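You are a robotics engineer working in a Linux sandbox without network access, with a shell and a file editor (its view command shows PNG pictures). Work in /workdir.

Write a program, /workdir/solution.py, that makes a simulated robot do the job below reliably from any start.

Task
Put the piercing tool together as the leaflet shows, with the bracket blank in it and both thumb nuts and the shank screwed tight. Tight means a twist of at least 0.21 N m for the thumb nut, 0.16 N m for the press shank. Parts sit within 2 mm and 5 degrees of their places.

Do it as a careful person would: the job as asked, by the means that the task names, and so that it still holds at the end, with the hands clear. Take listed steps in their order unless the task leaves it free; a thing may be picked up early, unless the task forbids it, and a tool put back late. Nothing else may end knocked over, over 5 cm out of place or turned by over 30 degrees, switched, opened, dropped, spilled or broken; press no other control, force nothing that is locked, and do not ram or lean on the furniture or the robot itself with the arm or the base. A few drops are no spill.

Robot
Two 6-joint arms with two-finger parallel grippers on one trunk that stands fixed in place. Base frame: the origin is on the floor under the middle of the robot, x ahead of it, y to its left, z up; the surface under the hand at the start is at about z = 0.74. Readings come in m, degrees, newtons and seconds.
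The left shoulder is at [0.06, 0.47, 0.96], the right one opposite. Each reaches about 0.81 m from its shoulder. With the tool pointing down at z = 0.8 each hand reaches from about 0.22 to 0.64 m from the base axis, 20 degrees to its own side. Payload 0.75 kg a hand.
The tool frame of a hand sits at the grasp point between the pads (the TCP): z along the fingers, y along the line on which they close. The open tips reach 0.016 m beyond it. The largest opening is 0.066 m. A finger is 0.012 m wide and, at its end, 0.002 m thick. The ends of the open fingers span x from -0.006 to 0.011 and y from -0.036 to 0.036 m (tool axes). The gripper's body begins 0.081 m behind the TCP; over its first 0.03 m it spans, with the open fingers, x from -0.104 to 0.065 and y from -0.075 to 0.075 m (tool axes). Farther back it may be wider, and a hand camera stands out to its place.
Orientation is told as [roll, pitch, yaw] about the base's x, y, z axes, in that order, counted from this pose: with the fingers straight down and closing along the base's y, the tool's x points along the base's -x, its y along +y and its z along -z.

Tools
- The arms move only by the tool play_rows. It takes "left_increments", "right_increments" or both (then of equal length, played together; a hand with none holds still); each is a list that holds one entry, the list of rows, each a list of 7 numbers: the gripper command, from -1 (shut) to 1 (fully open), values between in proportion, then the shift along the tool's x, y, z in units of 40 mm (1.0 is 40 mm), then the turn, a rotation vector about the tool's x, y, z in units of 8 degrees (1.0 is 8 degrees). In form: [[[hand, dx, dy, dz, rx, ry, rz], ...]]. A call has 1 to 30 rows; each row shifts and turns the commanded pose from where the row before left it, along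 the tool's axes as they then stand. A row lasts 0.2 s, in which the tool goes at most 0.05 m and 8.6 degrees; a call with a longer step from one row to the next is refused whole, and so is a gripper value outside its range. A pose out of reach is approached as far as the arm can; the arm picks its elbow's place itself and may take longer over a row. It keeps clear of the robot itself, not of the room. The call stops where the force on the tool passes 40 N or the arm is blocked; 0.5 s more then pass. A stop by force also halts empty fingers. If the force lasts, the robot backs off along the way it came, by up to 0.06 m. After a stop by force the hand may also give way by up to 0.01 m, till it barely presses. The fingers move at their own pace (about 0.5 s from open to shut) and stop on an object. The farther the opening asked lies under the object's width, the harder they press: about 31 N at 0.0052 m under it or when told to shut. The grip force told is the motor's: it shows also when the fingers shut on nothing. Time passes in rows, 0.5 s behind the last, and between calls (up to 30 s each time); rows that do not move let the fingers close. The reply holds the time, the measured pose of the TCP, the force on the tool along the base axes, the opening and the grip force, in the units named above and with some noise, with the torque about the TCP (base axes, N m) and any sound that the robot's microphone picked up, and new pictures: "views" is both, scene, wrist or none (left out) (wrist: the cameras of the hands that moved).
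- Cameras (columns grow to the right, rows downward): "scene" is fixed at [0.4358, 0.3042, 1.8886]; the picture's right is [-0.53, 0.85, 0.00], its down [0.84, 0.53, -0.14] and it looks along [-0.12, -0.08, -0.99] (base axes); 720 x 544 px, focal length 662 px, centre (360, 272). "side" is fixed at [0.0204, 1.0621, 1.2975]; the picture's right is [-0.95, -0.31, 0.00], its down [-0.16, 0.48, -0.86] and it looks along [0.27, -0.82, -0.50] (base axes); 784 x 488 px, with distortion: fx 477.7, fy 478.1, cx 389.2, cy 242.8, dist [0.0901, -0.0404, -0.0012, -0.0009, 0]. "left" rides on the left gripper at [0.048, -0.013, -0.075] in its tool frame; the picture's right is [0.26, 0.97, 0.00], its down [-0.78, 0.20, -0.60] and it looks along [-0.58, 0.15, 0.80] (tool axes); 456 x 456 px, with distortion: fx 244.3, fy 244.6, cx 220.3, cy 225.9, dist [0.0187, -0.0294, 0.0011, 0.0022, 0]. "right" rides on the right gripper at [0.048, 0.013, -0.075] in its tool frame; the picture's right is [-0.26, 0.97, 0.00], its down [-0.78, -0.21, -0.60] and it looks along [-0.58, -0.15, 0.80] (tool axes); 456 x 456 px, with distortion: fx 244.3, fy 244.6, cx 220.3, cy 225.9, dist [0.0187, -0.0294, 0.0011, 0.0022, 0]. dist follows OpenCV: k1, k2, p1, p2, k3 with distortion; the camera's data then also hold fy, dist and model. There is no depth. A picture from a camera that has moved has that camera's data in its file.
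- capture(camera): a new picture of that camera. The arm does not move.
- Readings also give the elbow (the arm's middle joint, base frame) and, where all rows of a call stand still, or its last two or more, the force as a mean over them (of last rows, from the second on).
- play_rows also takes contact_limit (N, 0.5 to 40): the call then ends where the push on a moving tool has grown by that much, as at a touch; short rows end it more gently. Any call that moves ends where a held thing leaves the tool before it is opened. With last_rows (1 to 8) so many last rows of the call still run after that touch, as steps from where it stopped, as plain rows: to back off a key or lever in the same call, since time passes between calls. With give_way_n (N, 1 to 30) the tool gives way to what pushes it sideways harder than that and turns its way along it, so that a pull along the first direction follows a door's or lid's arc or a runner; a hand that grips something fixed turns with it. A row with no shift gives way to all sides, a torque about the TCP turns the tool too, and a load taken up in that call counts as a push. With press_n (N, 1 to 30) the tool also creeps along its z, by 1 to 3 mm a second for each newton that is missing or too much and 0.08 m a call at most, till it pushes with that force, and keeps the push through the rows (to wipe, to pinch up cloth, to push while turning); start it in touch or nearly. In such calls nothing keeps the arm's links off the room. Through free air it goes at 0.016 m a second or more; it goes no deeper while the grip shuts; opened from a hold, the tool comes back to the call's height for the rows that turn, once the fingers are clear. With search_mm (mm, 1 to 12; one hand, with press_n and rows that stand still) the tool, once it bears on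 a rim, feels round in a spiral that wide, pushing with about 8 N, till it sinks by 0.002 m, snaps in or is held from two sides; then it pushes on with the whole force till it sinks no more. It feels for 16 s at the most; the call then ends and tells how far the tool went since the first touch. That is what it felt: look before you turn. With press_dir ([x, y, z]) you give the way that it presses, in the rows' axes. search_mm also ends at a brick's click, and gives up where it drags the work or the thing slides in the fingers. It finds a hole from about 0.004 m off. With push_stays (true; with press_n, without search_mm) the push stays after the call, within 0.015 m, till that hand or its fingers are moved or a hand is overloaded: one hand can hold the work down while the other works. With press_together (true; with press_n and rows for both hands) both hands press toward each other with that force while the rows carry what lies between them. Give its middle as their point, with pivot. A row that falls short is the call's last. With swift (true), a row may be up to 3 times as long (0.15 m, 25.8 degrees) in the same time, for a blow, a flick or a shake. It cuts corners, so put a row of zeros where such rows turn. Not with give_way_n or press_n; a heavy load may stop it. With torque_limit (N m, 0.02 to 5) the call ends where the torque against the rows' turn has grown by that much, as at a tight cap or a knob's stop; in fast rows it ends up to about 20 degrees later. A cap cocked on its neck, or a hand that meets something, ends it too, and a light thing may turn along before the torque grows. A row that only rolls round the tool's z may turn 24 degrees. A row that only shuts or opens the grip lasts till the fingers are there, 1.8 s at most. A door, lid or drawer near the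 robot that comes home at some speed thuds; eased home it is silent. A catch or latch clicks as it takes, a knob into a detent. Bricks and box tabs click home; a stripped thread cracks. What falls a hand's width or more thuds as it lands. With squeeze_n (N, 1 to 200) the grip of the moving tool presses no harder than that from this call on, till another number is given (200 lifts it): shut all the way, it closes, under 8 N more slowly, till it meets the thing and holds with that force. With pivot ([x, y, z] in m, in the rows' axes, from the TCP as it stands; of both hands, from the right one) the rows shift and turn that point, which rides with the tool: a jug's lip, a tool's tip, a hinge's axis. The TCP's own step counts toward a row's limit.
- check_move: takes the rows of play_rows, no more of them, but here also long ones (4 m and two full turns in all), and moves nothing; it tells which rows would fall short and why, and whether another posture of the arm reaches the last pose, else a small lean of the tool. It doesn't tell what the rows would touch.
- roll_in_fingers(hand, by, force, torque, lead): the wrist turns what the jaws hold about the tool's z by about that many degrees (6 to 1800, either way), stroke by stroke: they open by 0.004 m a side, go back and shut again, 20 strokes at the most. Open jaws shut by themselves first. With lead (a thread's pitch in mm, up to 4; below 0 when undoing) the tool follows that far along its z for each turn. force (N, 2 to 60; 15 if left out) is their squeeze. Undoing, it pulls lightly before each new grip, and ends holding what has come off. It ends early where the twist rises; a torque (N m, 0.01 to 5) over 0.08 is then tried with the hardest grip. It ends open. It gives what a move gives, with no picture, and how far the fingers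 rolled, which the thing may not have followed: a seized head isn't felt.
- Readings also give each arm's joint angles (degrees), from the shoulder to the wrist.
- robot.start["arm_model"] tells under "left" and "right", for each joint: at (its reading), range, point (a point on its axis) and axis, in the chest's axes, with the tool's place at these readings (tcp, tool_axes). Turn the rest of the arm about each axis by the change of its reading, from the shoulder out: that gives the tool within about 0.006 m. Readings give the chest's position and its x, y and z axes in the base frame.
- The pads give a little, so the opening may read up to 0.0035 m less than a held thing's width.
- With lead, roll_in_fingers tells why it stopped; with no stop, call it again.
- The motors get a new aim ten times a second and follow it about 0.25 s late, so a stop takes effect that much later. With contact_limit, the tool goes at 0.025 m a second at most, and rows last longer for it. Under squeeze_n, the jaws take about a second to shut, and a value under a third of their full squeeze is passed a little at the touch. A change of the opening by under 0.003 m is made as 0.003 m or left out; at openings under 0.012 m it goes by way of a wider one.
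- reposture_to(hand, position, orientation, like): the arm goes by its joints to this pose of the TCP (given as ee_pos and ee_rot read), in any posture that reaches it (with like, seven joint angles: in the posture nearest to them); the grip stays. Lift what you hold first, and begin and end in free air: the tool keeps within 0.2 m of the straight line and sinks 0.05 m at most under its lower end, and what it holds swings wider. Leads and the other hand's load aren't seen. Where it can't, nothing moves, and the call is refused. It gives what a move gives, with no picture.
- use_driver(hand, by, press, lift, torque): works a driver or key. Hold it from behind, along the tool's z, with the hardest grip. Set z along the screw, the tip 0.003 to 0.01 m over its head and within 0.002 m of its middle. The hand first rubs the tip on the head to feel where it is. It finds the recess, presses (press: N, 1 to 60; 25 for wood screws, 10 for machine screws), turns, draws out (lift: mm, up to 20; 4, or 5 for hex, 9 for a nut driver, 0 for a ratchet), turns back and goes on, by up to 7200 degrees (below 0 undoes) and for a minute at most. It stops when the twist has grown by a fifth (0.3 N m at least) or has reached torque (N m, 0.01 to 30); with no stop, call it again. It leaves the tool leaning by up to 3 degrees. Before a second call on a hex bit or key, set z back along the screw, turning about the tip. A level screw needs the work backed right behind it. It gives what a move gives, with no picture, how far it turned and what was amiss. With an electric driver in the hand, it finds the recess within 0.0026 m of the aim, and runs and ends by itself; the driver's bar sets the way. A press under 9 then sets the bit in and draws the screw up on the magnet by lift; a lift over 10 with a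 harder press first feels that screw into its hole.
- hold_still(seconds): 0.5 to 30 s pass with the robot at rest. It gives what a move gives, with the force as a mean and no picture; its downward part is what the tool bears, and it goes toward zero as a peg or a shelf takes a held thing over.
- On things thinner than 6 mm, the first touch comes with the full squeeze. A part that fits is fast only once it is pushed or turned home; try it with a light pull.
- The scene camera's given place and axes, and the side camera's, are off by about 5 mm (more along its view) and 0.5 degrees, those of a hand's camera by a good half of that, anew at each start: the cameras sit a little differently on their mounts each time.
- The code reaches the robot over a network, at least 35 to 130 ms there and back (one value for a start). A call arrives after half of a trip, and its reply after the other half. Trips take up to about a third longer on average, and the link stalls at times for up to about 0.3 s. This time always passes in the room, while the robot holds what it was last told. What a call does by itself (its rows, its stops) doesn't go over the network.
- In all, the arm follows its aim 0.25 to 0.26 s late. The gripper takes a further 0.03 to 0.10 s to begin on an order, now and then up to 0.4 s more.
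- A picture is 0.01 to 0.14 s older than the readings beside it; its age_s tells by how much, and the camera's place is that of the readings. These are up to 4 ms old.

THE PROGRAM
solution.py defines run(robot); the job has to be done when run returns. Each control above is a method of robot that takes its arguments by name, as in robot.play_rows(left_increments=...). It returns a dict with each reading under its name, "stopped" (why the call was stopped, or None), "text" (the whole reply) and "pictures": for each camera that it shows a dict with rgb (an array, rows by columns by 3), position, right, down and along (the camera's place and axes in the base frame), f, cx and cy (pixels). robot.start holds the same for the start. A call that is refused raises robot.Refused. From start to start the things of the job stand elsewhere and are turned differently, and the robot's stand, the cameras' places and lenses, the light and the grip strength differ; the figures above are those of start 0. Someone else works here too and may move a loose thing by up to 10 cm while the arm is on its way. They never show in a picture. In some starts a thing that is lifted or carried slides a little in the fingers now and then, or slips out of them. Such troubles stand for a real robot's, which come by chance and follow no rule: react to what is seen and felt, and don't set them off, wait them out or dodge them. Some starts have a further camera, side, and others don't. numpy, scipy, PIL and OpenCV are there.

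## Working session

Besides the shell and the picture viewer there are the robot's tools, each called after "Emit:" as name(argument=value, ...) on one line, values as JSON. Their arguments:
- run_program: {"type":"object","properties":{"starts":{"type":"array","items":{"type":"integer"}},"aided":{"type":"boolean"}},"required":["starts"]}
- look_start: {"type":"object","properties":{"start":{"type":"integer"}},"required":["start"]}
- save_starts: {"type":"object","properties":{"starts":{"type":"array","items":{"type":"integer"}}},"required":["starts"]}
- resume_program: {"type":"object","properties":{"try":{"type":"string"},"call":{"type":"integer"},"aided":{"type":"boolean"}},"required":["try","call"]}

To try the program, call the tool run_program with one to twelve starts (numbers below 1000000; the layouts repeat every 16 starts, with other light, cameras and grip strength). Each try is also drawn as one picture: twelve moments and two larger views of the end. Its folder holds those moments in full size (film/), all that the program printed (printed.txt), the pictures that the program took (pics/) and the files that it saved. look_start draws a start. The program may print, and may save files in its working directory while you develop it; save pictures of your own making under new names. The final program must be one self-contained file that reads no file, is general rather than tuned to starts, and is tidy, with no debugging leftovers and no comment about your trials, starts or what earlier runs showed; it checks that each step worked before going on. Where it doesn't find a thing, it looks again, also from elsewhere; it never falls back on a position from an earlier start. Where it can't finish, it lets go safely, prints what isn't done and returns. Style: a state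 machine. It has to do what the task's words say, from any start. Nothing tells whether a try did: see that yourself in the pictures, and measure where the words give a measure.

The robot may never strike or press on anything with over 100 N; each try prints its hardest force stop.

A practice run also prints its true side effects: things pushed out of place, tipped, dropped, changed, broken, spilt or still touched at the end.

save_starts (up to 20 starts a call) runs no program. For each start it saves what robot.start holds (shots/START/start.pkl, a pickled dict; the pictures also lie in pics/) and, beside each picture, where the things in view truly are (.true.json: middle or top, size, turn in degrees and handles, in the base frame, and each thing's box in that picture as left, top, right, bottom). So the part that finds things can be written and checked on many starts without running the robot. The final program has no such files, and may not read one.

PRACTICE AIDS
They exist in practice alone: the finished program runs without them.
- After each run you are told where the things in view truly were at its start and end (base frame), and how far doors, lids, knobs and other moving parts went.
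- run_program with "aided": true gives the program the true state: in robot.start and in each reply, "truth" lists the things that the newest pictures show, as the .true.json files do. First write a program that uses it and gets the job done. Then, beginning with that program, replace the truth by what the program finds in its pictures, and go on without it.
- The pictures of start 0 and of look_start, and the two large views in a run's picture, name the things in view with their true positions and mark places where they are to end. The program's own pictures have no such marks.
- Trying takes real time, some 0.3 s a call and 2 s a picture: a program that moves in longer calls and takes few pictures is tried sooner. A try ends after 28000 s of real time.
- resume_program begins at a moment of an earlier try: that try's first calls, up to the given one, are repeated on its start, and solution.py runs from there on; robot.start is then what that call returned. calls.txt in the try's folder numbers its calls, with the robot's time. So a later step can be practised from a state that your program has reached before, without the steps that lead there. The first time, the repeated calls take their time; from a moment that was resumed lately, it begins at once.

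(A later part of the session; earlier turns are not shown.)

```bash
cd /workdir && cat src/s60_bench.py src/s44_belief.py src/s47_hand.py src/s50_table.py
```

```text
# ------------------------------------------------------------------ what is on the table

WALL = Shape(500).box(0, 100, -1500, 1500, 0, 1500)
PLAINLY_SEEN = 0.66  # of an outline
WORK_AREA = ((MAP_POINTS[..., 0] > 0.19) & (MAP_POINTS[..., 0] < 0.74) & (MAP_POINTS[..., 1] > -0.44)
             & (MAP_POINTS[..., 1] < 0.72))


class Thing(Frame):
    def __init__(self, room, kind, rest, place, shift, turn):
        super().__init__(room, np.eye(4), np.zeros((6, 6)))
        self.kind = kind
        self.lay(room, rest, place, shift, turn)

    def lay(self, room, rest, place, shift, turn):
        """It rests on the table, within about shift (mm) and turn (degrees) of the place."""
        T = rest.at(*place)
        spread = spread_of(np.array([shift, shift, 0.15]), np.array([0.05, 0.05, turn if rest.period else 0]))
        self.put(room, T, carried_spread(lever(T[:3, 3] - [*place[:2], TABLE]), spread))
        self.rest, self.examined = rest, False

    @property
    def place(self):
        return self.rest.place_of(self.pose)

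    @property
    def middle(self):
        return carry(self.pose, self.kind.shape.middle)

    def doubt(self, other):
        """The standard deviation of its position relative to another frame."""
        return np.sqrt(np.trace(carried_spread(self.seen_from(other)[1][:3], self.belief.spread)))


class View:
    """A picture with the camera that took it; it holds as long as that camera stays where it is."""

    def __init__(self, bench, camera, picture):
        self.bench, self.belief, self.camera, self.picture = bench, bench.belief, camera, picture
        self.hand = camera.parent if isinstance(camera.parent, Hand) else None
        self.fingers = [(finger_shape(self.hand.opening), self.hand.pose, 1.5 * MM)] if self.hand else []

    def _hiding(self, bodies):
        def hidden(points):
            found = np.zeros(len(points), bool)
            for shape, T, margin in bodies:
                change = inverse(T) @ camera
                ahead = np.nonzero(~found)[0]
                found[ahead] = shape.hides(carry(change, points[ahead]), change[:3, 3], margin)
            return found

        camera = self.camera.pose
        return hidden

    def _in_front_of(self, thing):
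        """The bodies that may hide a part of the thing."""
        eye, bodies = self.camera.pose[:3, 3], self.fingers + self.bench.robot_bodies(self.hand)
        ray = thing.middle - eye
        for other in self.bench.things:
            way = other.middle - eye
            apart = length(way - ray * np.clip(way @ ray / (ray @ ray), 0, 1))
            if other is not thing and apart < other.kind.shape.radius + thing.kind.shape.radius:
                bodies.append((other.kind.shape, other.pose, -0.7 * MM))
        return bodies

    def fit(self, thing, jump=0, stand_in_for=None):
        """The thing's outline, sought as far away as it is in doubt or may have jumped (in its parent's axes)."""
        expected, rows = thing.seen_from(self.camera)
        turned = axes_change(self.camera.pose[:3, :3].T @ thing.parent.pose[:3, :3])
        spread = carried_spread(rows, self.belief.spread) + thing.kind.roughness
        wide = spread + carried_spread(turned, jump + np.zeros((6, 6)))
        outline = fit_outline(self.picture, thing.kind.shape, expected, wide, self._hiding(self._in_front_of(stand_in_for or thing)))
        if outline:
            outline.jumped = self._evidence(outline, wide) - self._evidence(outline, spread) > 4
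        return outline

    @staticmethod
    def _evidence(outline, spread):
        mix = np.eye(6) + spread @ outline.information
        return 0.5 * (outline.pull @ np.linalg.solve(mix, spread @ outline.pull) - np.linalg.slogdet(mix)[1])

    def _accept(self, frame, outline, roughness):
        blur = np.linalg.inv(np.eye(6) + outline.information @ roughness)
        self.belief.update(frame.seen_from(self.camera)[1], blur @ outline.information, blur @ outline.pull)

    def observe(self, thing, jump=0, least_share=0.0):
        """Improves the belief by this sight of the thing: True if it was seen, False if missed, None if out of view."""
        outline, least_share = self.fit(thing, jump), max(least_share, thing.kind.least_share)
        if outline is None:
            return None
        if outline.share < least_share:
            return False
        if outline.jumped:
            unmoved = self.fit(thing)
            if unmoved and unmoved.share >= least_share and unmoved.explained > outline.explained - 8:
                outline = unmoved
            else:
                thing.loosen(jump)
        self._accept(thing, outline, thing.kind.roughness)
        return True

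    def observe_fingers(self):
        """Learns how the camera sits on the hand."""
        fingers, roughness = Frame(self.hand, np.eye(4), np.zeros((6, 6))), spread_of(0.15, 0.1)
        expected, rows = fingers.seen_from(self.camera)
        outline = fit_outline(self.picture, self.fingers[0][0], expected,
                              carried_spread(rows, self.belief.spread) + roughness, self._hiding([]))
        if outline and outline.share > 0.5:
            self._accept(fingers, outline, roughness)
        self.belief.remove(fingers)


class Bench:
    """All that the program knows: the hands, the things and the bare parts of the table."""

    def __init__(self, robot):
        self.robot, self.belief = robot, Belief()
        self.room = Room(self.belief)
        self.hands = [Hand(robot, side, self.belief) for side in SIDES]
        self.scene_camera = Frame(self.room, Picture(robot.start["pictures"]["scene"]).told_pose, spread_of(6, 0.5))
        self.cameras = [(camera, camera.local, self.belief.spread_of(camera)) for camera in [self.scene_camera] + [hand.camera for hand in self.hands]]
        self.things = []
        self.top = np.zeros(MAP_SIZE, bool)
        self.unseen = WORK_AREA.copy()
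        self.strange = np.zeros(MAP_SIZE, bool)

    def start_afresh(self):
        """Drops all that was believed about the things and about the errors of arms and cameras."""
        for thing in list(self.things):
            self.forget(thing)
        for hand in self.hands:
            hand.unlearn()
        for camera, mount, spread in self.cameras:
            camera.put(camera.parent, mount, spread)
        self.unseen = WORK_AREA.copy()

    def first(self, kind):
        return next((thing for thing in self.things if thing.kind is kind), None)

    def fitted(self, kind):
        base = self.first(BASE)
        return base if kind is BASE else next(thing for thing in self.things if thing.kind is kind and thing.parent is base)

    def seat_of(self, step):
        base = self.first(BASE)
        host = next((thing for thing in self.things if thing.kind is step.host and thing.parent is base), None)
        return host.pose @ step.seat if host else base.pose @ step.place

    def loose(self):
        return [thing for thing in self.things if thing.parent is self.room and thing.kind not in (BASE, LEAFLET)]

    def forget(self, thing):
        self.things.remove(thing)
        self.belief.remove(thing)

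    def robot_bodies(self, but=None):
        return [(TRUNK, np.eye(4), 8 * MM)] + [(arm_shape(hand.side, hand.true_joints), np.eye(4), 8 * MM)
                                               for hand in self.hands if hand is not but]

    def obstacles(self, but=None, steps=()):
        """What a hand has to keep clear of, now or when those steps are done too."""
        far_edge = MAP_POINTS[self.top][:, 0].max(initial=0.66)
        bodies = [(TRUNK, np.eye(4), 0.0), (WALL, pose(p=(far_edge, 0, 0)), 0.0)]
        bodies += [(step.kind.shape, self.first(BASE).pose @ step.place, 0.0) for step in steps]
        for thing in self.things:
            if thing is not but and not isinstance(thing.parent, Hand):
                margin = 10 * MM if thing.kind is LEAFLET else 2 * MM if thing in self.loose() else 0.0
                bodies.append((thing.kind.shape, thing.pose, margin))
        return Obstacles(bodies)

    def note_touch(self, thing, host, gap):
        """The held thing is felt to rest on the host, though it was believed to be gap over it."""
        information = np.array([[1 / (0.5 * MM) ** 2]])
        self.belief.update(thing.seen_from(host)[1][2:3], information, -gap * information[0])

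    def look(self, hand):
        return View(self, hand.camera, hand.capture())

    def look_from_above(self):
        return View(self, self.scene_camera, Picture(self.robot.capture(camera="scene")["pictures"]["scene"]))

    def survey(self, view):
        """Forgets the loose things that are seen to be gone and notes what else the view shows on the table."""
        loose = self.loose()
        screens = self.robot_bodies(view.hand) + [(shape, T, 12 * MM) for shape, T, _ in view.fingers]
        screens += [(thing.kind.shape, thing.pose, 14 * MM if thing.kind is LEAFLET else 4 * MM)
                    for thing in self.things if thing not in loose]
        table = TableView(view.picture, view.camera.pose, screens)
        free = table.known.copy()
        for thing in loose:
            shape, reach = thing.kind.shape, 4 * MM + 2 * thing.doubt(view.camera)
            if table.shows(shape, thing.pose) and table.bare(shape, thing.pose, reach):
                self.forget(thing)
            else:
                free &= ~table.silhouette(shape, thing.pose, reach)
        once = [kind for kind in (BASE, LEAFLET) if self.first(kind)]
        for find in table.search([kind for kind in KINDS if kind not in once], free):
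            self._note(find, table, view)
            free &= ~table.silhouette(find.kind.shape, find.pose, 8 * MM)
        self.top |= table.top
        self.unseen &= ~table.in_sight
        self.strange = np.where(table.known, free & (table.matter > 0.5), self.strange)

    def _note(self, find, table, view):
        kind, (x, y, yaw) = find.kind, find.place
        if kind in TWINS:
            kind = TOP_PLATE if table.lightness(kind.shape, find.pose) > 0.18 else PUNCH_PLATE
        if kind is BASE:
            yaw = wrapped(yaw + 90 * DEG, np.pi) - 90 * DEG
        turn = np.clip(2.5 * MM / kind.shape.radius / DEG, 2, 7)
        thing = Thing(self.room, kind, kind.rests[find.kind.rests.index(find.rest)], (x, y, yaw), 3.5, turn)
        self.things.append(thing)
        if kind in (BASE, LEAFLET):  # these are found while the cameras' errors are still unknown
            shift = np.hypot(8, thing.doubt(view.camera) / MM)
            thing.lay(self.room, thing.rest, thing.place, shift, shift / 6)
            if kind is BASE and not view.observe(thing, least_share=PLAINLY_SEEN):
                self.forget(thing)

    def examine(self, view, thing):
        """Tells a loose thing from its twin and its two ends apart; returns whether it was seen where expected."""
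        x, y, yaw = thing.place
        guesses = [(thing.kind, thing.rest, yaw)]
        if thing.rest.period > np.pi:
            guesses.append((thing.kind, thing.rest, yaw + np.pi))
        if thing.kind in TWINS:
            guesses.append((TWINS[thing.kind], TWINS[thing.kind].rests[0], yaw))
        if len(guesses) > 1 and not thing.examined:
            merits = []
            for kind, rest, turned in guesses:
                rival = Thing(self.room, kind, rest, (x, y, turned), 4, 5)
                outline = view.fit(rival, stand_in_for=thing)
                merits.append(outline.merit if outline else -1)
                self.belief.remove(rival)
            if np.argmax(merits) > 0:
                thing.kind, rest, yaw = guesses[np.argmax(merits)]
                thing.lay(self.room, rest, (x, y, yaw), 4, 5)
        thing.examined = bool(view.observe(thing, spread_of(np.array([4, 4, 0]), np.array([0, 0, 4 * (thing.rest.period > 0)]))))
        return thing.examined


# ------------------------------------------------------------------ what is believed about poses

class Belief:
    """A Kalman filter over the arms' errors, the cameras' mounts and the things' poses."""

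    def __init__(self):
        self.members = []
        self.spread = np.zeros((0, 0))

    def _slot(self, member):
        start = sum(other.size for other in self.members[:self.members.index(member)])
        return slice(start, start + member.size)

    def add(self, member, spread):
        self.members.append(member)
        self.spread = linalg.block_diag(self.spread, spread)

    def remove(self, member):
        slot = self._slot(member)
        self.spread = np.delete(np.delete(self.spread, slot, 0), slot, 1)
        self.members.remove(member)

    def spread_of(self, member):
        return self.spread[self._slot(member), self._slot(member)].copy()

    def rows_of(self, member):
        return np.eye(member.size, len(self.spread), self._slot(member).start)

    def redefine(self, member, rows, noise):
        """From now on the member's error is what rows make of all errors, with some noise."""
        slot, shared = self._slot(member), rows @ self.spread
        self.spread[slot], self.spread[:, slot] = shared, shared.T
        self.spread[slot, slot] = shared @ rows.T + noise

    def update(self, rows, information, pull):
        shared = self.spread @ rows.T
        gain = shared @ np.linalg.inv(np.eye(len(rows)) + information @ rows @ shared)
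        self.spread -= gain @ information @ shared.T
        self.spread = (self.spread + self.spread.T) / 2
        step = gain @ pull
        for member in self.members:
            member.correct(step[self._slot(member)])


class Room:
    """The robot's base frame."""

    def __init__(self, belief):
        self.belief, self.pose = belief, np.eye(4)

    def rows(self):
        return np.zeros((6, len(self.belief.spread)))


class Frame:
    """A pose that is fixed to a parent; rows() tells how it depends on the belief's errors."""
    size = 6

    def __init__(self, parent, local, spread):
        self.belief, self.parent, self.local = parent.belief, parent, local
        self.belief.add(self, spread)

    @property
    def pose(self):
        return self.parent.pose @ self.local

    def rows(self):
        R = self.parent.pose[:3, :3]
        return lever(R @ self.local[:3, 3]) @ self.parent.rows() + axes_change(R) @ self.belief.rows_of(self)

    def correct(self, step):
        self.local = nudged(self.local, step)

    def seen_from(self, other):
        T, C = self.pose, other.pose
        return inverse(C) @ T, axes_change(C[:3, :3].T) @ (self.rows() - lever(T[:3, 3] - C[:3, 3]) @ other.rows())

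    def attach(self, parent):
        """Keeps its pose and goes with another parent from now on."""
        local, rows = self.seen_from(parent)
        self.belief.redefine(self, rows, 0)
        self.parent, self.local = parent, local

    def put(self, parent, local, spread):
        self.belief.redefine(self, 0 * self.belief.rows_of(self), spread)
        self.parent, self.local = parent, local
< truncated lines 327-349 >
...s"][side]).told_pose
        self.camera = Frame(self, mount, spread_of(2.5, 0.3))
        self.held = None

    def note(self, reply):
        super().note(reply)
        before, self.read_pose = self.read_pose, tool_at(self.side, self.joints)
        if before is not None:
            step = between(before, self.read_pose)
            self.forget_drift(length(step[:3]) + 0.1 * length(step[3:]))

    def forget_drift(self, way):
        kept = np.concatenate([np.ones(12), np.full(6, np.exp(-way / DRIFT_RANGE))])
        self.belief.redefine(self, kept[:, None] * self.belief.rows_of(self),
                             linalg.block_diag(np.zeros((12, 12)), (1 - kept[-1] ** 2) * DRIFT))
        self.correct((kept - 1) * self.errors)

    def unlearn(self):
        self.belief.redefine(self, 0 * self.belief.rows_of(self), ARM_ERRORS)
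        self.correct(-self.errors)

    def correct(self, step):
        self.errors = self.errors + step
        self.__dict__.pop("pose", None)

    def joint_errors(self, q):
        return self.errors[:6] + self.errors[6:12] * gravity_load(self.side, q)

    @property
    def true_joints(self):
        return self.joints + self.joint_errors(self.joints)

    def pose(self):
        return nudged(tool_at(self.side, self.true_joints), self.errors[12:])

    def rows(self):
        J = jacobian(self.side, self.true_joints)
        return np.hstack([J, J * gravity_load(self.side, self.joints), np.eye(6)]) @ self.belief.rows_of(self)

    @property
    def business_end(self):
        """The point of the tool's frame that meets things first: the foot of what it holds, or the fingertips."""
        return self.held.local[:3, 3] if self.held else np.array([PAD_MIDDLE, 0, TIPS])

    def hold(self, thing):
        self.held, self.payload = thing, thing.kind.weight if thing else 0.0

    def reading_at(self, T):
        """The joints' readings at which the tool truly is at T."""
        q = joints_for(self.side, nudged(T, -self.errors[12:]))
        return q - self.joint_errors(q)

    def line_to(self, T, point):
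        """The readings along the straight way of the tool to T, where the point of its frame has to be right."""
        step = between(self.pose, T)
        if length(step[:3]) < 14 * MM and length(step[3:]) < 4 * DEG:
            return [self._short_step(step, point)]
        count = int(length(step[:3]) / (8 * MM) + length(step[3:]) / (3 * DEG)) + 1
        return [self.reading_at(nudged(self.pose, step * (k + 1) / count)) for k in range(count)]

    def _short_step(self, step, point):
        """Leaves a big joint at rest, above all one that would have to turn back, where a slight lean makes up for it."""
        scale = lever(self.pose[:3, :3] @ point) / np.array([[0.2 * MM] * 2 + [0.9 * MM] + [0.5 * DEG] * 2 + [0.2 * DEG]]).T
        J, wanted, rivals = scale @ jacobian(self.side, self.true_joints), scale @ step, []
        for used in np.ndindex(2, 2, 2):
            used = np.array(used + (1, 1, 1))
            change = used * np.linalg.solve((J * used).T @ (J * used) + np.eye(6) / (20 * DEG) ** 2, (J * used).T @ wanted)
            cost = length(J @ change - wanted) ** 2 + 0.4 * used.sum() + 1.5 * (change * self.heading < 0)[:3].sum()
            rivals.append((cost, self.joints + change))
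        return min(rivals, key=lambda rival: rival[0])[1]


# ------------------------------------------------------------------ finding things on the table

CELL = 2 * MM
MAP_CORNER, MAP_SIZE = np.array([-0.1, -0.9]), (560, 950)  # rows run along x, columns along y
MAP_POINTS = np.dstack([*np.meshgrid(*[c + CELL * np.arange(n) for c, n in zip(MAP_CORNER, MAP_SIZE)], indexing="ij"),
                        np.full(MAP_SIZE, TABLE)]).astype(np.float32)


def disc(radius):
    size = 2 * int(round(radius / CELL)) + 1
    return cv2.getStructuringElement(cv2.MORPH_ELLIPSE, (size, size))


def fill_hull(image, cells, value=1):
    """Fills the convex hull of (row, column) points, given with fractions."""
    hull = cv2.convexHull(np.round(np.clip(cells[:, ::-1], -8000, 8000) * 16).astype(np.int32))
    cv2.fillConvexPoly(image, hull, value, cv2.LINE_8, 4)


def ramp(values, low, high):
    return np.clip((values - low) / (high - low), 0, 1).astype(np.float32)


class Find:
    """A kind of thing that may rest at a place, with how well its silhouette explains what is seen there."""

    def __init__(self, kind, rest, place, gain, likeness):
        self.kind, self.rest, self.place, self.gain, self.likeness = kind, rest, place, gain, likeness
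        self.pose = rest.at(*place)


class TableView:
    """A picture laid out on the table's plane, with a measure of what is not bare wood."""

    def __init__(self, picture, camera, screens):
        self.eye = camera[:3, 3]
        seen = carry(inverse(camera), MAP_POINTS)
        pixels = picture.project(seen)
        sharp = (np.linalg.norm(seen, axis=2) * np.sqrt(np.linalg.norm(seen, axis=2) / (self.eye[2] - TABLE))
                 < 3.4 * MM * picture.focal[0])
        self.known = picture.covers(pixels) & (seen[..., 2] > 0.02) & sharp
        for shape, T, margin in screens:
            self.known &= ~self.silhouette(shape, T, margin)
        self.in_sight = self.known.copy()
        logs = np.log(picture.sample(cv2.GaussianBlur(picture.rgb, (0, 0), 0.8), pixels) + 8)
        warmth, greenness = logs[..., 0] - logs[..., 2], 2 * logs[..., 1] - logs[..., 0] - logs[..., 2]
        x, y = MAP_POINTS[..., 0], MAP_POINTS[..., 1]
        middle = self.known & (x > 0.2) & (x < 0.75) & (y > -0.4) & (y < 0.7)
        if middle.sum() < 500:
            middle = np.ones(MAP_SIZE, bool)
        wood = middle & (warmth > np.percentile(warmth[middle], 80) - 0.15)
        warmth, greenness = warmth - np.median(warmth[wood]), greenness - np.median(greenness[wood])
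        self.wood = self._largest_areas(self.known & (np.abs(warmth) < 0.12) & (np.abs(greenness) < 0.09))
        top = np.zeros(MAP_SIZE, np.uint8)
        if self.wood.any():
            fill_hull(top, np.argwhere(self.wood & ~ndimage.binary_erosion(self.wood)))
        self.top = top > 0
        self.known &= cv2.erode(top, disc(4 * MM)) > 0
        light, weight = logs.mean(2), self.wood.astype(np.float32)
        near = [cv2.blur(m, (17, 17)) + 0.01 * cv2.blur(m, (81, 81)) for m in (light * weight, weight)]
        self.light = light - near[0] / np.maximum(near[1], 1e-6)
        glare = ramp(logs[..., 0], np.log(235), np.log(255))
        brass, red = ramp(greenness + 0.12 * glare, 0.09, 0.22), ramp(-greenness, 0.25, 0.5)
        self.matter = np.max([ramp(-warmth, 0.07, 0.27), ramp(-self.light, 0.35, 0.7), ramp(self.light, 0.2, 0.45), brass, red], 0)
        blinding = ramp(logs.min(2), np.log(205), np.log(240))  # either metal may mirror the lamp
        self.colours = {"brass": np.maximum(brass, blinding), "yellow": brass, "red": red,
                        "steel": np.clip(self.matter - brass - red, 0, 1), "orange": ramp(warmth, 0.05, 0.12) * (1 - brass) * (1 - red)}

    @staticmethod
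    def _largest_areas(mask):
        _, labels, stats, _ = cv2.connectedComponentsWithStats(cv2.morphologyEx(mask.astype(np.uint8), cv2.MORPH_OPEN, disc(4 * MM)))
        return (labels > 0) & (stats[labels, cv2.CC_STAT_AREA] * CELL ** 2 > 0.004)

    def _cast(self, shape, T):
        """For each solid, the cells on which its corners fall as seen from the eye."""
        for corners, _ in shape.solids:
            points = carry(T, corners)
            stretch = (self.eye[2] - TABLE) / np.maximum(self.eye[2] - points[:, 2:], 4 * MM)
            yield (self.eye[:2] + (points[:, :2] - self.eye[:2]) * stretch - MAP_CORNER) / CELL

    def silhouette(self, shape, T, margin=0.0):
        mask = np.zeros(MAP_SIZE, np.uint8)
        for cells in self._cast(shape, T):
            fill_hull(mask, cells)
        return (cv2.dilate(mask, disc(margin)) if margin else mask) > 0

    def _template(self, shape, T):
        """The softened silhouette with a border, and the cell at which it begins."""
        solids = list(self._cast(shape, T))
        cells = np.vstack(solids)
        low = np.maximum(np.floor(cells.min(0)).astype(int) - 5, -200)
        size = np.minimum(np.ceil(cells.max(0)).astype(int) + 6, np.array(MAP_SIZE) + 200) - low
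        fine = 3 if size.max() < 150 else 1
        mask = np.zeros(np.maximum(size, 1) * fine, np.float32)
        for cells in solids:
            fill_hull(mask, (cells - low + 0.5) * fine - 0.5)
        mask = cv2.resize(mask, None, fx=1 / fine, fy=1 / fine, interpolation=cv2.INTER_AREA)
        return cv2.GaussianBlur(mask, (0, 0), 0.6), low

    @staticmethod
    def _window(image, low, size):
        return cv2.warpAffine(image, np.array([[1.0, 0, -low[1]], [0, 1.0, -low[0]]]), (int(size[1]), int(size[0])),
                              flags=cv2.INTER_NEAREST)

    def match(self, kind, rest, place, reach, yaws, free):
        """The best place for kind within reach of place, judged on the free cells; None if nothing there is like it."""
        weight = free.astype(np.float32)
        matter = (self.colours["orange"] if kind.colour == "orange" else self.matter) * weight
        least_seen, slack, best = 0.12 if kind is LEAFLET else 0.62, np.ceil(np.ones(2) * reach / CELL).astype(int), None
        for yaw in yaws:
            template, low = self._template(kind.shape, rest.at(place[0], place[1], yaw))
            window = low - slack, np.array(template.shape) + 2 * slack
            overlap = cv2.matchTemplate(self._window(matter, *window), template, cv2.TM_CCORR)
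            energy = np.maximum(cv2.matchTemplate(self._window(weight, *window), template ** 2, cv2.TM_CCORR), 1e-3)
            seen = energy / max((template ** 2).sum(), 1e-3)
            gain = np.where(seen > least_seen, overlap ** 2 / energy * (1 if kind is LEAFLET else np.sqrt(seen)), 0)
            step = np.array(np.unravel_index(gain.argmax(), gain.shape))
            if gain.max() > (best[0] if best else 0):
                best = gain.max(), yaw, step - slack, template, low, overlap[tuple(step)], energy[tuple(step)]
        if best is None:
            return None
        gain, yaw, step, template, low, overlap, energy = best
        around = self._window(matter, low + step, template.shape) * cv2.dilate((template > 0.5).astype(np.uint8), disc(8 * MM))
        likeness = overlap / np.sqrt(energy * (around ** 2).sum() + 1e-6)
        share, yellow = ((self._window(self.colours[name] * weight, low + step, template.shape) * template).sum() / overlap
                         for name in (kind.colour, "yellow"))
        if overlap < (0.4 if energy < 250 else 0.6) * energy or likeness < 0.72:
            return None
        if share < (0.2 if kind.colour == "brass" else 0.4) or (kind.colour == "steel" and kind is not LEAFLET and yellow > 0.15):
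            return None
        usual = rest is kind.rests[kind in (PUNCH, SHANK)]
        return Find(kind, rest, (*(np.array(place[:2]) + step * CELL), yaw), gain * (1 if usual else 0.8), likeness)

    def match_all_ways(self, kind, rest, place, reach, free):
        stride = np.clip(4 * MM / kind.shape.radius, 4 * DEG, 12 * DEG)
        yaws = np.arange(-125, -54, 5) * DEG if kind is LEAFLET else np.arange(0, rest.period + 1e-6, stride)
        find = self.match(kind, rest, place, reach, yaws, free)
        for _ in range(2):
            if find:
                yaws = find.place[2] + (np.linspace(-1, 1, 7) * stride if rest.period else np.zeros(1))
                find = self.match(kind, rest, find.place, 0.15 * kind.shape.radius + 4 * MM, yaws, free)
        return find

    def search(self, kinds, free):
        """What rests on the free cells: of the kinds, those that explain the patches there best."""
        finds, free, tried = [], free.copy(), {}
        for _ in range(3):
            rivals = []
            for colour in sorted({kind.colour for kind in kinds}):
                patches = cv2.morphologyEx(((self.colours[colour] > 0.4) & free).astype(np.uint8), cv2.MORPH_CLOSE, disc(2 * MM))
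                for column, row, columns, rows, area in cv2.connectedComponentsWithStats(patches)[2][1:]:
                    key = colour, column, row, columns, rows, area
                    if area >= 14 and key not in tried:
                        tried[key] = self._explain([k for k in kinds if k.colour == colour], key, free)
                        rivals += tried[key]
            for find in sorted(rivals, key=lambda rival: -rival.gain):
                cells = self.silhouette(find.kind.shape, find.pose)
                if find.kind is LEAFLET:
                    fits = all(other.kind is not LEAFLET for other in finds)
                else:
                    fits = (free & cells).sum() > 0.7 * (self.known & cells).sum() and (
                        find.kind.shape.radius > 40 * MM or self.shows(find.kind.shape, find.pose, 0.55 if find.likeness > 0.9 else 0.85))
                if fits:
                    finds.append(find)
                    free &= ~self.silhouette(find.kind.shape, find.pose, 12 * MM if find.kind is LEAFLET else 4 * MM)
        return finds

    def _explain(self, kinds, patch, free):
        _, column, row, columns, rows, area = patch
        middle = MAP_CORNER + CELL * np.array([row + rows / 2, column + columns / 2])
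        finds = []
        for kind in kinds:
            for rest in kind.rests[kind is PUNCH:]:
                height = carry(rest.pose, kind.shape.middle)[2] * (kind is not LEAFLET)
                place = middle + (self.eye[:2] - middle) * min(height / (self.eye[2] - TABLE), 0.8)
                size = self._template(kind.shape, rest.at(*place, -90 * DEG))[0].sum()
                if (0.1 if kind is LEAFLET else 0.3) * size < area < 14 * size:
                    reach = CELL * np.array([rows, columns]) / 2 + 0.25 * kind.shape.radius
                    finds.append(self.match_all_ways(kind, rest, place, reach, free))
        return [find for find in finds if find]

    def shows(self, shape, T, share=0.85):
        """Whether that share of a thing there, with the table round it, would be in plain view."""
        cells = self.silhouette(shape, T, 6 * MM)
        return (cells & self.known).sum() > share * cells.sum()

    def bare(self, shape, T, reach):
        """Whether nothing within reach of there fills such a thing's silhouette."""
        template, low = self._template(shape, T)
        slack = int(reach / CELL)
        matter = np.maximum(self.matter, self.colours["orange"])
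        window = self._window(np.where(self.known, matter, np.float32(0.5)), low - slack, np.array(template.shape) + 2 * slack)
        return cv2.matchTemplate(window, template, cv2.TM_CCORR).max() < 0.3 * (template ** 2).sum()

    def lightness(self, shape, T):
        cells = self.silhouette(shape, T) & self.known
        return float(np.median(self.light[cells])) if cells.any() else 0.0
```

```bash
cd /workdir && cat src/s65_plan.py src/s70_moves.py
```

```text
# ------------------------------------------------------------------ planning how a part gets to its seat

LOOK_RISE, HOVER = 45 * MM, 8 * MM
COST_OF_A_STOP, STEEPEST = 4.0, 56 * DEG


def spins(kind, upright):
    """The turns about its own axis that leave a part as it is, and its y axis level."""
    angles = np.arange(0, 360, 15) if kind.round and upright else [0] if kind.period > np.pi else [0, 180]
    return np.array([pose(rot_z(angle * DEG)) for angle in angles])


def skewed(tools, point, angle):
    """The tool poses, turned about the vertical through that point of theirs."""
    turned = pose(rot_z(angle)) @ tools
    turned[..., :3, 3] += (tools - turned)[..., :3, :] @ [*point, 1]
    return turned


def posture_costs(side, tools, rise, payload=0.0):
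    """What it costs the arm to be at the tool poses and to rise from there."""
    q = joints_for(side, tools)
    cost = strain(q) + strain(joints_for(side, raised(tools, rise)))
    cost += 3 * np.clip(shoulder_load(q, payload) - LIFTING_LIMIT + 0.7, 0, None) ** 2
    slant = np.arccos(np.clip(-tools[..., 2, 2], -1, 1))
    cost += (slant / (32 * DEG)) ** 2 + (np.maximum(slant - STEEPEST, 0) / (1.5 * DEG)) ** 2
    return np.where(slant > STEEPEST + 8 * DEG, np.inf, cost)


def holding_costs(side, tools, rise, payload, obstacles, opening, least=0.5 * MM):
    cost = posture_costs(side, tools, rise, payload)
    possible = np.isfinite(cost)
    if possible.any():
        cost[possible] += obstacles.crowding(side, opening, tools[possible], least)
    return cost


def aiming_costs(side, tools):
    """An arm that is stretched out is unsteady, and a camera that looks flat misjudges how far away things are."""
    bend = joints_for(side, tools)[..., 2] - ELBOW_STRAIGHT
    steepness = np.maximum(-tools[..., 2, :3] @ [-0.5, 0, 0.87], 0.3)
    return 0.25 / np.sin(np.clip(bend, 5 * DEG, 90 * DEG)) ** 2 + 0.5 * (1 / steepness ** 2 - 1)


class Leg:
    """One carry: the hand takes the part, turned by spin, at a grasp of the grip; to its seat, or to a stop (rest, place) on the table."""

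    def __init__(self, thing, hand, spin, skew, grip, grasp, stop, cost):
        self.thing, self.hand, self.spin, self.skew, self.grip, self.grasp = thing, hand, spin, skew, grip, grasp
        self.stop, self.cost = stop, cost
        self.origin = thing.rest, thing.place

    @property
    def tool(self):
        """The tool's pose on the part where that lies."""
        return skewed(self.thing.pose @ self.spin @ self.grasp, self.grip.pad, self.skew)

    @property
    def pivoted(self):
        """Whether the part has turned so far in the fingers that it needs a new grip."""
        return length(between(self.thing.local @ self.grasp, np.eye(4))[3:]) > 12 * DEG

    @property
    def hold(self):
        """The tool's pose on the part when that rests on the table, which lays a pivoted part flat again."""
        return self.grasp if self.pivoted else inverse(self.thing.local)


class Planner:
    """Finds the cheapest way of a loose part to a step's seat, if need be with stops on the table for a new grip.

    The earlier steps are those that are still to be done before this one. A hold is a hand with one grasp.
    """

    def __init__(self, bench, thing, step, failures=(), earlier=()):
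        self.bench, self.thing, self.step, self.kind, self.failures = bench, thing, step, thing.kind, failures
        self.obstacles = bench.obstacles(thing)
        self.later_obstacles = bench.obstacles(thing, earlier) if earlier else self.obstacles

    def table_costs(self, side, tools, grip, obstacles=None):
        return holding_costs(side, tools, LOOK_RISE, self.kind.weight, obstacles or self.obstacles, grip.to_take)

    def _spins(self, rest):
        return spins(self.kind, rest is self.kind.rests[0])

    def _for_each_hold(self, costs_of, grips=None):
        return np.concatenate([costs_of(side, grip) for side in SIDES for grip in grips or self.kind.grips])

    def seat_costs(self, side, grip, grasps, least_gap=1 * MM):
        """For each grasp and each turn of the part on its seat."""
        step = self.step
        tools = raised(self.bench.seat_of(step) @ spins(self.kind, True) @ grasps[:, None], step.drop)
        rise = step.entry + HOVER - step.drop
        cost = holding_costs(side, tools, rise, self.kind.weight, self.later_obstacles, grip.to_let_go, least_gap)
        entering, possible = raised(tools, step.entry - step.drop), np.isfinite(cost)
        cost += aiming_costs(side, entering)
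        if self.kind is BUSH and possible.any():  # a post stands between the shut fingers
            cost[possible] += self.later_obstacles.crowding(side, grip.width, entering[possible], least_gap)
        along_base = tools[..., :3, 0] @ self.bench.first(BASE).pose[:3, 0]
        if self.kind is BUSH:  # the camera belongs over the die's block, which only the fingers' steeper flank clears
            cost[along_base * step.seat[0, 3] > 0] = np.inf
            cost += (tilt_of(tools) / (12 * DEG)) ** 2
        elif self.kind.round:  # looking along the base, the camera cannot tell how far along it the hand is
            cost += 1.5 * along_base ** 2
        if step.torque:
            cost = sum(np.roll(cost, spins_on, 1) for spins_on in (-2, 0, 2)) / 3
            cost += 4 * (tilt_of(tools) > 1 * DEG) + (joints_for(side, tools)[..., 5] + np.pi) / (2 * np.pi)
        return cost + (tilt_of(tools) / (32 * DEG)) ** 2

    def _ways_to_take(self):
        """The part's spins as it lies, each also with the hand askew, which the shutting fingers then set right."""
        skews = (0, 14 * DEG, -14 * DEG) if self.thing.rest.period and self.kind.weight < 2 else (0,)
        return [(spin, skew) for skew in skews for spin in self._spins(self.thing.rest)]

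    def _taking_costs(self, obstacles, grips=None):
        """For each hold and each way to take the part."""
        def costs_of(side, grip):
            tools = np.stack([skewed(self.thing.pose @ spin @ grip.tools, grip.pad, skew) for spin, skew in ways], 1)
            costs = self.table_costs(side, tools, grip, obstacles) + 3 * (grip is not self.kind.grip)
            costs += [4 * bool(skew) for _, skew in ways]
            for failed in self.failures:
                alike = np.einsum("...ij,ij->...", tools[..., :3, :3], failed[:3, :3]) > 1 + 2 * np.cos(20 * DEG)
                costs += 1.5 * (alike & (np.linalg.norm(tools[..., :3, 3] - failed[:3, 3], axis=-1) < 40 * MM))
            return costs

        ways = self._ways_to_take()
        return self._for_each_hold(costs_of, grips)

    def _stops(self):
        """The rests and places where the part has room on bare table, and what each costs."""
        clear = cv2.erode((self.bench.top & ~self.bench.unseen).astype(np.uint8), disc(24 * MM)) > 0
        strange = cv2.morphologyEx(self.bench.strange.astype(np.uint8), cv2.MORPH_OPEN, disc(4 * MM))
        clear &= cv2.dilate(strange, disc(14 * MM)) == 0
        spots = [(x, y) for x in np.arange(0.215, 0.56, 0.022) for y in np.arange(-0.2, 0.46, 0.022)]
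        stops, costs = [], []
        for rest in self.kind.rests[self.kind is PUNCH:2 if self.kind in (PUNCH, SHANK) else 1]:
            places = [(x, y, yaw) for x, y in spots for yaw in np.arange(0, rest.period + 1e-9, rest.period / 12 or 1)[:12]]
            points = carry_all(np.array([rest.at(*place) for place in places]), part_points(self.kind.shape)[::2])
            cells = np.round((points[..., :2] - MAP_CORNER) / CELL).astype(int)
            on_table = np.nonzero(clear[cells[..., 0], cells[..., 1]].all(1))[0]
            gaps = self.obstacles.gaps(points[on_table]).min(1) if len(on_table) else []
            for k, gap in zip(on_table, gaps):
                if gap > 6 * MM:
                    stops.append((rest, places[k]))
                    failed = sum(length(tool[:2, 3] - places[k][:2]) < 50 * MM for tool in self.failures)
                    by_trunk = max(0.0, 0.29 - places[k][0]) / 0.04
                    costs.append(COST_OF_A_STOP + 1.5 * (1 - gap / FAR_ENOUGH) ** 2 + by_trunk + failed)
        return stops, np.array(costs)

    def _holds_at(self, stops, costs_of):
        """What each hold costs at each of the stops, which have one rest."""
        poses = np.array([rest.at(*place) for rest, place in stops])[:, None] @ self._spins(stops[0][0])
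        return self._for_each_hold(lambda side, grip: costs_of(side, poses @ grip.tools[:, None, None], grip).min(2)).T

    def _by_way_of_stops(self, taking, seating, at_once):
        """The costs of finishing from each hold, and the first stop on the best way; None where that goes at once to the seat."""
        stops, stop_costs = self._stops()
        if not stops:
            return at_once, None
        groups = [[stop for stop in stops if stop[0] is rest] for rest in self.kind.rests]
        holds = np.vstack([self._holds_at(group, lambda side, tools, _: posture_costs(side, tools, LOOK_RISE, self.kind.weight))
                           for group in groups if group])
        checked = set()
        while True:
            finishing, choices = seating, []
            for straight in (seating, at_once):
                leaving = holds + finishing
                through = holds + (leaving.min(1) + stop_costs)[:, None]
                choices.append((np.where(through.min(0) < straight, through.argmin(0), -1), leaving))
                finishing = np.minimum(straight, through.min(0))
            hold, way = (taking + finishing).argmin(), []
            for first_stops, leaving in reversed(choices):
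                if first_stops[hold] < 0:
                    break
                way.append(first_stops[hold])
                hold = leaving[way[-1]].argmin()
            if checked.issuperset(way) or np.isinf((taking + finishing).min()):
                return finishing, stops[way[0]] if way else None
            for k in set(way) - checked:
                holds[k] = self._holds_at([stops[k]], functools.partial(self.table_costs, obstacles=self.later_obstacles))[0]
                checked.add(k)

    def way_out(self, leg):
        """A stop that is cheap to reach for the part in the hand; if there is none, the place where it was taken."""
        stops, costs = self._stops()
        for k, (rest, place) in enumerate(stops):
            costs[k] += posture_costs(leg.hand.side, rest.at(*place) @ self._spins(rest) @ leg.hold, LOOK_RISE, self.kind.weight).min()
        for k in np.argsort(costs)[:200]:
            if np.isfinite(self.stop_pose(leg, stops[k])[0]):
                return stops[k]
        return leg.origin

    def stop_pose(self, leg, stop):
        """What it costs to set down the held part at a stop, and the part's pose there."""
        rest, place = stop
        poses = rest.at(*place) @ self._spins(rest)
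        costs = self.table_costs(leg.hand.side, raised(poses @ leg.hold, 3 * MM), leg.grip)
        return costs.min(), poses[costs.argmin()]

    def _cheapest_leg(self, by_way, finishing, stop, grips):
        costs = by_way.min(1) + finishing
        best = costs.argmin()
        if np.isinf(costs[best]):
            return None
        hand, grip, grasp = [(hand, grip, grasp) for hand in self.bench.hands for grip in grips for grasp in grip.tools][best]
        return Leg(self.thing, hand, *self._ways_to_take()[by_way[best].argmin()], grip, grasp, stop, costs[best])

    def _first_leg(self, by_way, early):
        seating = self._for_each_hold(lambda side, grip: self.seat_costs(side, grip, grip.tools).min(1) if grip.fits
                                      else np.full(len(grip.tools), np.inf))
        taking, finishing, stop = by_way.min(1), seating + (np.inf if early else 0), None
        if (taking + finishing).min() > taking.min() + seating.min() + COST_OF_A_STOP:
            finishing, stop = self._by_way_of_stops(taking, seating, finishing)
        return self._cheapest_leg(by_way, finishing, stop, self.kind.grips)

    def first_leg(self):
        """The first carry of the cheapest way, else a grip by which to draw the part nearer; None if there is neither."""
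        leg, ends = self._first_leg(self._taking_costs(self.obstacles), False), [self.kind.ends]
        if leg is None and self.kind.ends:
            return self._cheapest_leg(self._taking_costs(self.obstacles, ends), 20.0, None, ends)
        return leg

    def early_leg(self):
        """A carry to a stop now, if the earlier steps would bar the way to the part where it lies; else None."""
        later = self._taking_costs(self.later_obstacles)
        if later.min() < 2.5:
            return None
        now = self._taking_costs(self.obstacles)
        if later.min() <= now.min() + 1.5:
            return None
        early, late = self._first_leg(now, True), self._first_leg(later, False)
        return early if early and (late is None or early.cost < late.cost - 1) else None


# ------------------------------------------------------------------ moving a hand

class Trouble(Exception):
    """Something did not go as it should."""


class Route:
    """Finds a way for a hand and what it holds through free air: straight up, across and straight down."""
    ROOMY = 22 * MM

    def __init__(self, bench, hand):
        self.hand, self.obstacles = hand, bench.obstacles()
        self.points = hand_points(hand.side, hand.opening)[0]
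        if hand.held:
            self.points = np.vstack([self.points, carry(hand.held.local, part_points(hand.held.kind.shape))])

    def gaps(self, tools):
        """How far the hand stays from the known things, and from the height of things that may have been moved."""
        points = carry_all(tools, self.points)
        gaps = np.minimum(self.obstacles.gaps(points), points[..., 2] - TABLE - 20 * MM).min(1)
        return np.minimum(gaps, room_by_trunk(self.hand.side, tools) + 8 * MM)

    def _column(self, T, extra):
        """The joints from T straight up till there is room, and extra beyond that, as far as the arm reaches."""
        tools = np.array([raised(T, height) for height in np.arange(0, 0.3, 0.01)])
        joints = joints_for(self.hand.side, tools)
        within_reach = np.append(np.isfinite(strain(joints[1:])), False).argmin()
        roomy = np.append(self.gaps(tools) >= self.ROOMY, True).argmax()
        return joints[:min(within_reach, roomy + int(extra / 0.01)) + 1]

    def rise(self):
        """Takes the hand straight up till there is room; returns whether it got there."""
        hand, column = self.hand, self._column(self.hand.pose, 0)
        if len(column) > 1:
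            hand.follow([q - hand.joint_errors(q) for q in column[1:]], 10 * MM)
        return miss(hand, tool_at(hand.side, column[-1]))[2] < 14 * MM

    def _across(self, first, last, pull):
        """From first to last by way of postures that are drawn in towards the shoulder by that share."""
        drawn_in = [q + pull * np.array([0, -5 * DEG - q[1], 100 * DEG - q[2], -q[3], 80 * DEG - q[4], 0]) for q in (first, last)]
        corners = [first, *drawn_in, last]
        return np.vstack([first] + [np.linspace(a, b, int(np.abs(b - a).max() / (2 * DEG)) + 2)[1:] for a, b in zip(corners, corners[1:])])

    def to(self, T):
        """The readings along the best way to the tool pose T."""
        hand, best = self.hand, (np.inf, None)
        utmost = np.clip(joints_for(hand.side, T), LOWEST_JOINTS - 2 * DEG, HIGHEST_JOINTS + 2 * DEG)
        if length(between(tool_at(hand.side, utmost), T)[:3]) > 3 * MM:
            raise Trouble("the " + hand.side + " hand cannot reach there")
        for extra in (0, 0.04, 0.1):
            up, down = self._column(hand.pose, extra), self._column(T, extra)[::-1]
            up[0] = hand.true_joints
            for pull in (0, 0.2, 0.5, 1):
                across = self._across(up[-1], down[0], pull)
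                tools = np.array([tool_at(hand.side, q) for q in across])
                gaps, way = self.gaps(tools), np.linalg.norm(np.diff(tools[:, :3, 3], axis=0), axis=1)
                cost = 0.01 * (len(up) + len(down)) + (way + 0.002) @ (1 + 60 * np.clip(1 - gaps[1:] / self.ROOMY, 0, 1) ** 2)
                if cost < best[0] and gaps.min() >= min(11 * MM, gaps[0], gaps[-1]) - 3 * MM:
                    best = cost, np.vstack([up, across, down])
        if best[1] is None:
            raise Trouble("no free way for the " + hand.side + " hand")
        return np.array([q - hand.joint_errors(q) for q in best[1][1:-1]] + [hand.reading_at(T)])


def travel(bench, hand, T):
    stopped = hand.follow(Route(bench, hand).to(T))
    if stopped:
        raise Trouble(stopped)


def glide(hand, T, pace=15 * MM):
    stopped = hand.follow(hand.line_to(T, hand.business_end), pace)
    if stopped:
        raise Trouble(stopped)


def miss(hand, T):
    """How far the hand's business end is from where it would be with the tool at T."""
    return carry(T, hand.business_end) - carry(hand.pose, hand.business_end)


def settle(hand, T, tolerance, slack=1.5 * MM, tries=5):
    """Goes to T again until the hand is within the tolerance sideways and within the slack of its height."""
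    for _ in range(tries):
        off = miss(hand, T)
        if length(off[:2]) < tolerance and abs(off[2]) < slack and length(between(hand.pose, T)[3:]) < 1.5 * DEG:
            return True
        glide(hand, T)
    return False


def lower(hand, T, stride, push):
    """Goes down to T in strides, unless something holds the hand up with about that push; returns the way left."""
    bias, lag = hand.bias, push * hand.softness()
    due = left = -miss(hand, T)[2]
    while left > 0.9 * MM and left - due < lag:
        due = max(due - stride, min(due - 1.5 * MM, 0), left - lag - stride / 2)
        glide(hand, raised(T, due), stride / 2.5)
        hand.bias, left = bias, -miss(hand, T)[2]
    return left


def comes_up(hand, pull):
    """Whether the hand rises with what it holds under about that pull."""
    bias, start = hand.bias, hand.pose
    for height in np.arange(2 * MM, pull * hand.softness() + 3.6 * MM, 1.5 * MM):
        glide(hand, raised(start, height))
        hand.bias = bias
        if hand.pose[2, 3] - start[2, 3] > 2.5 * MM:
            return True
    hand.relax()
    return False


def drag_nearer(bench, hand, limit):
    """Draws the held part along the table, by the freest way, to where its load on the shoulder is within the limit."""
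    route, inward, rivals = Route(bench, hand), (SHOULDER[hand.side] - hand.pose[:3, 3]) * [1, 1, 0], []
    for turn in np.arange(-60, 61, 15) * DEG:
        way = rot_z(turn) @ inward / length(inward)
        tools = np.array([shifted(hand.pose, distance * way) for distance in np.arange(0, 0.15, 0.005)])
        count = np.append(shoulder_load(joints_for(hand.side, tools[:-1]), hand.payload) < limit, True).argmax() + 1
        gap = route.obstacles.gaps(carry_all(tools[count // 3:count], route.points)).min()
        rivals.append((min(gap, 12 * MM) - count * 0.2 * MM, tools[count - 1]))
    hand.payload = 0.5 * hand.held.kind.weight
    glide(hand, max(rivals, key=lambda rival: rival[0])[1], 6 * MM)
    hand.hold(hand.held)


def room_to_turn(bench, hand, tool_at_angle, thing):
    """The angles between which the open hand may turn to and fro round the thing without touching anything."""
    tools = np.array([tool_at_angle(angle) for angle in np.arange(-34, 35) * 10 * DEG])
    q = joints_for(hand.side, tools)
    q = q - hand.joint_errors(q[34])
    free = (np.minimum(q - LOWEST_JOINTS, HIGHEST_JOINTS - q).min(1) > 3 * DEG) & (q[:, 2] > min(32 * DEG, q[34, 2] - 3 * DEG))
    free &= shoulder_load(q, 0) < max(LIFTING_LIMIT, shoulder_load(q[34], 0) + 0.1)
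    points = hand_points(hand.side, thing.kind.grip.to_take)[0]
    free[free] = bench.obstacles(but=thing).gaps(carry_all(tools[free], points[points[:, 2] < 0])).min(1) > 6 * MM
    return -10 * DEG * np.append(free[33::-1], False).argmin(), 10 * DEG * np.append(free[35:], False).argmin()


def likeliest_hole(misses):
    """Where to aim next, as a shift from the believed seat, when the part has met the rim at those shifts."""
    grid = np.arange(-3, 3.01, 0.25) * MM
    shifts = np.stack(np.meshgrid(grid, grid, [0]), -1).reshape(-1, 3)
    chance = (1 + (shifts ** 2).sum(1) / (1.2 * MM) ** 2) ** -2
    for missed in misses:
        chance *= 1 - 0.7 * np.exp(-((shifts - missed)[:, :2] ** 2).sum(1) / (0.8 * MM) ** 2)
    return shifts[chance.argmax()]


def park(bench, hand):
    end = 1 if hand.side == "left" else -1
    T = pose(rot_z(end * 90 * DEG) @ TOOL_DOWN, (0.06, end * 0.72, 1.04))
    if length(miss(hand, T)) > 40 * MM:
        travel(bench, hand, T)
    if not hand.aim_known:
        hand.reset_aim()


def viewpoint(bench, hand, point, distance, shunned, slant):
    """A tool pose, unlike the shunned ones, from which the camera sees the point past the fingers at about that slant."""
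    mount = hand.camera.local
    sight = mount[:3, :3] @ [0, -0.37, 0.93]
    tools, costs = [], []
    for yaw in np.arange(0, 360, 15) * DEG:
        for pitch in np.array([-45, -30, -15, 0, 15, 30]) * DEG:
            R = rot_z(yaw) @ rot_y(pitch) @ TOOL_DOWN
            for stretch in (1, 1.25, 1.5):
                tools.append(pose(R, point - R @ (mount[:3, 3] + stretch * distance * sight)))
                costs.append(3 * (stretch - 1) + 2 * (1 + 3 * slant) * (np.arccos(-(R @ sight)[2]) - slant) ** 2)
    tools = np.array(tools)
    costs = costs + posture_costs(hand.side, tools, 10 * MM)
    for other in shunned:
        costs += 4 * np.exp(2 * (np.einsum("nij,ij->n", tools[:, :3, :3], other[:3, :3]) - 3))
    possible = np.nonzero(np.isfinite(costs))[0]
    if len(possible):
        possible = possible[Route(bench, hand).gaps(tools[possible]) > 20 * MM]
    return tools[possible[costs[possible].argmin()]] if len(possible) else None
```

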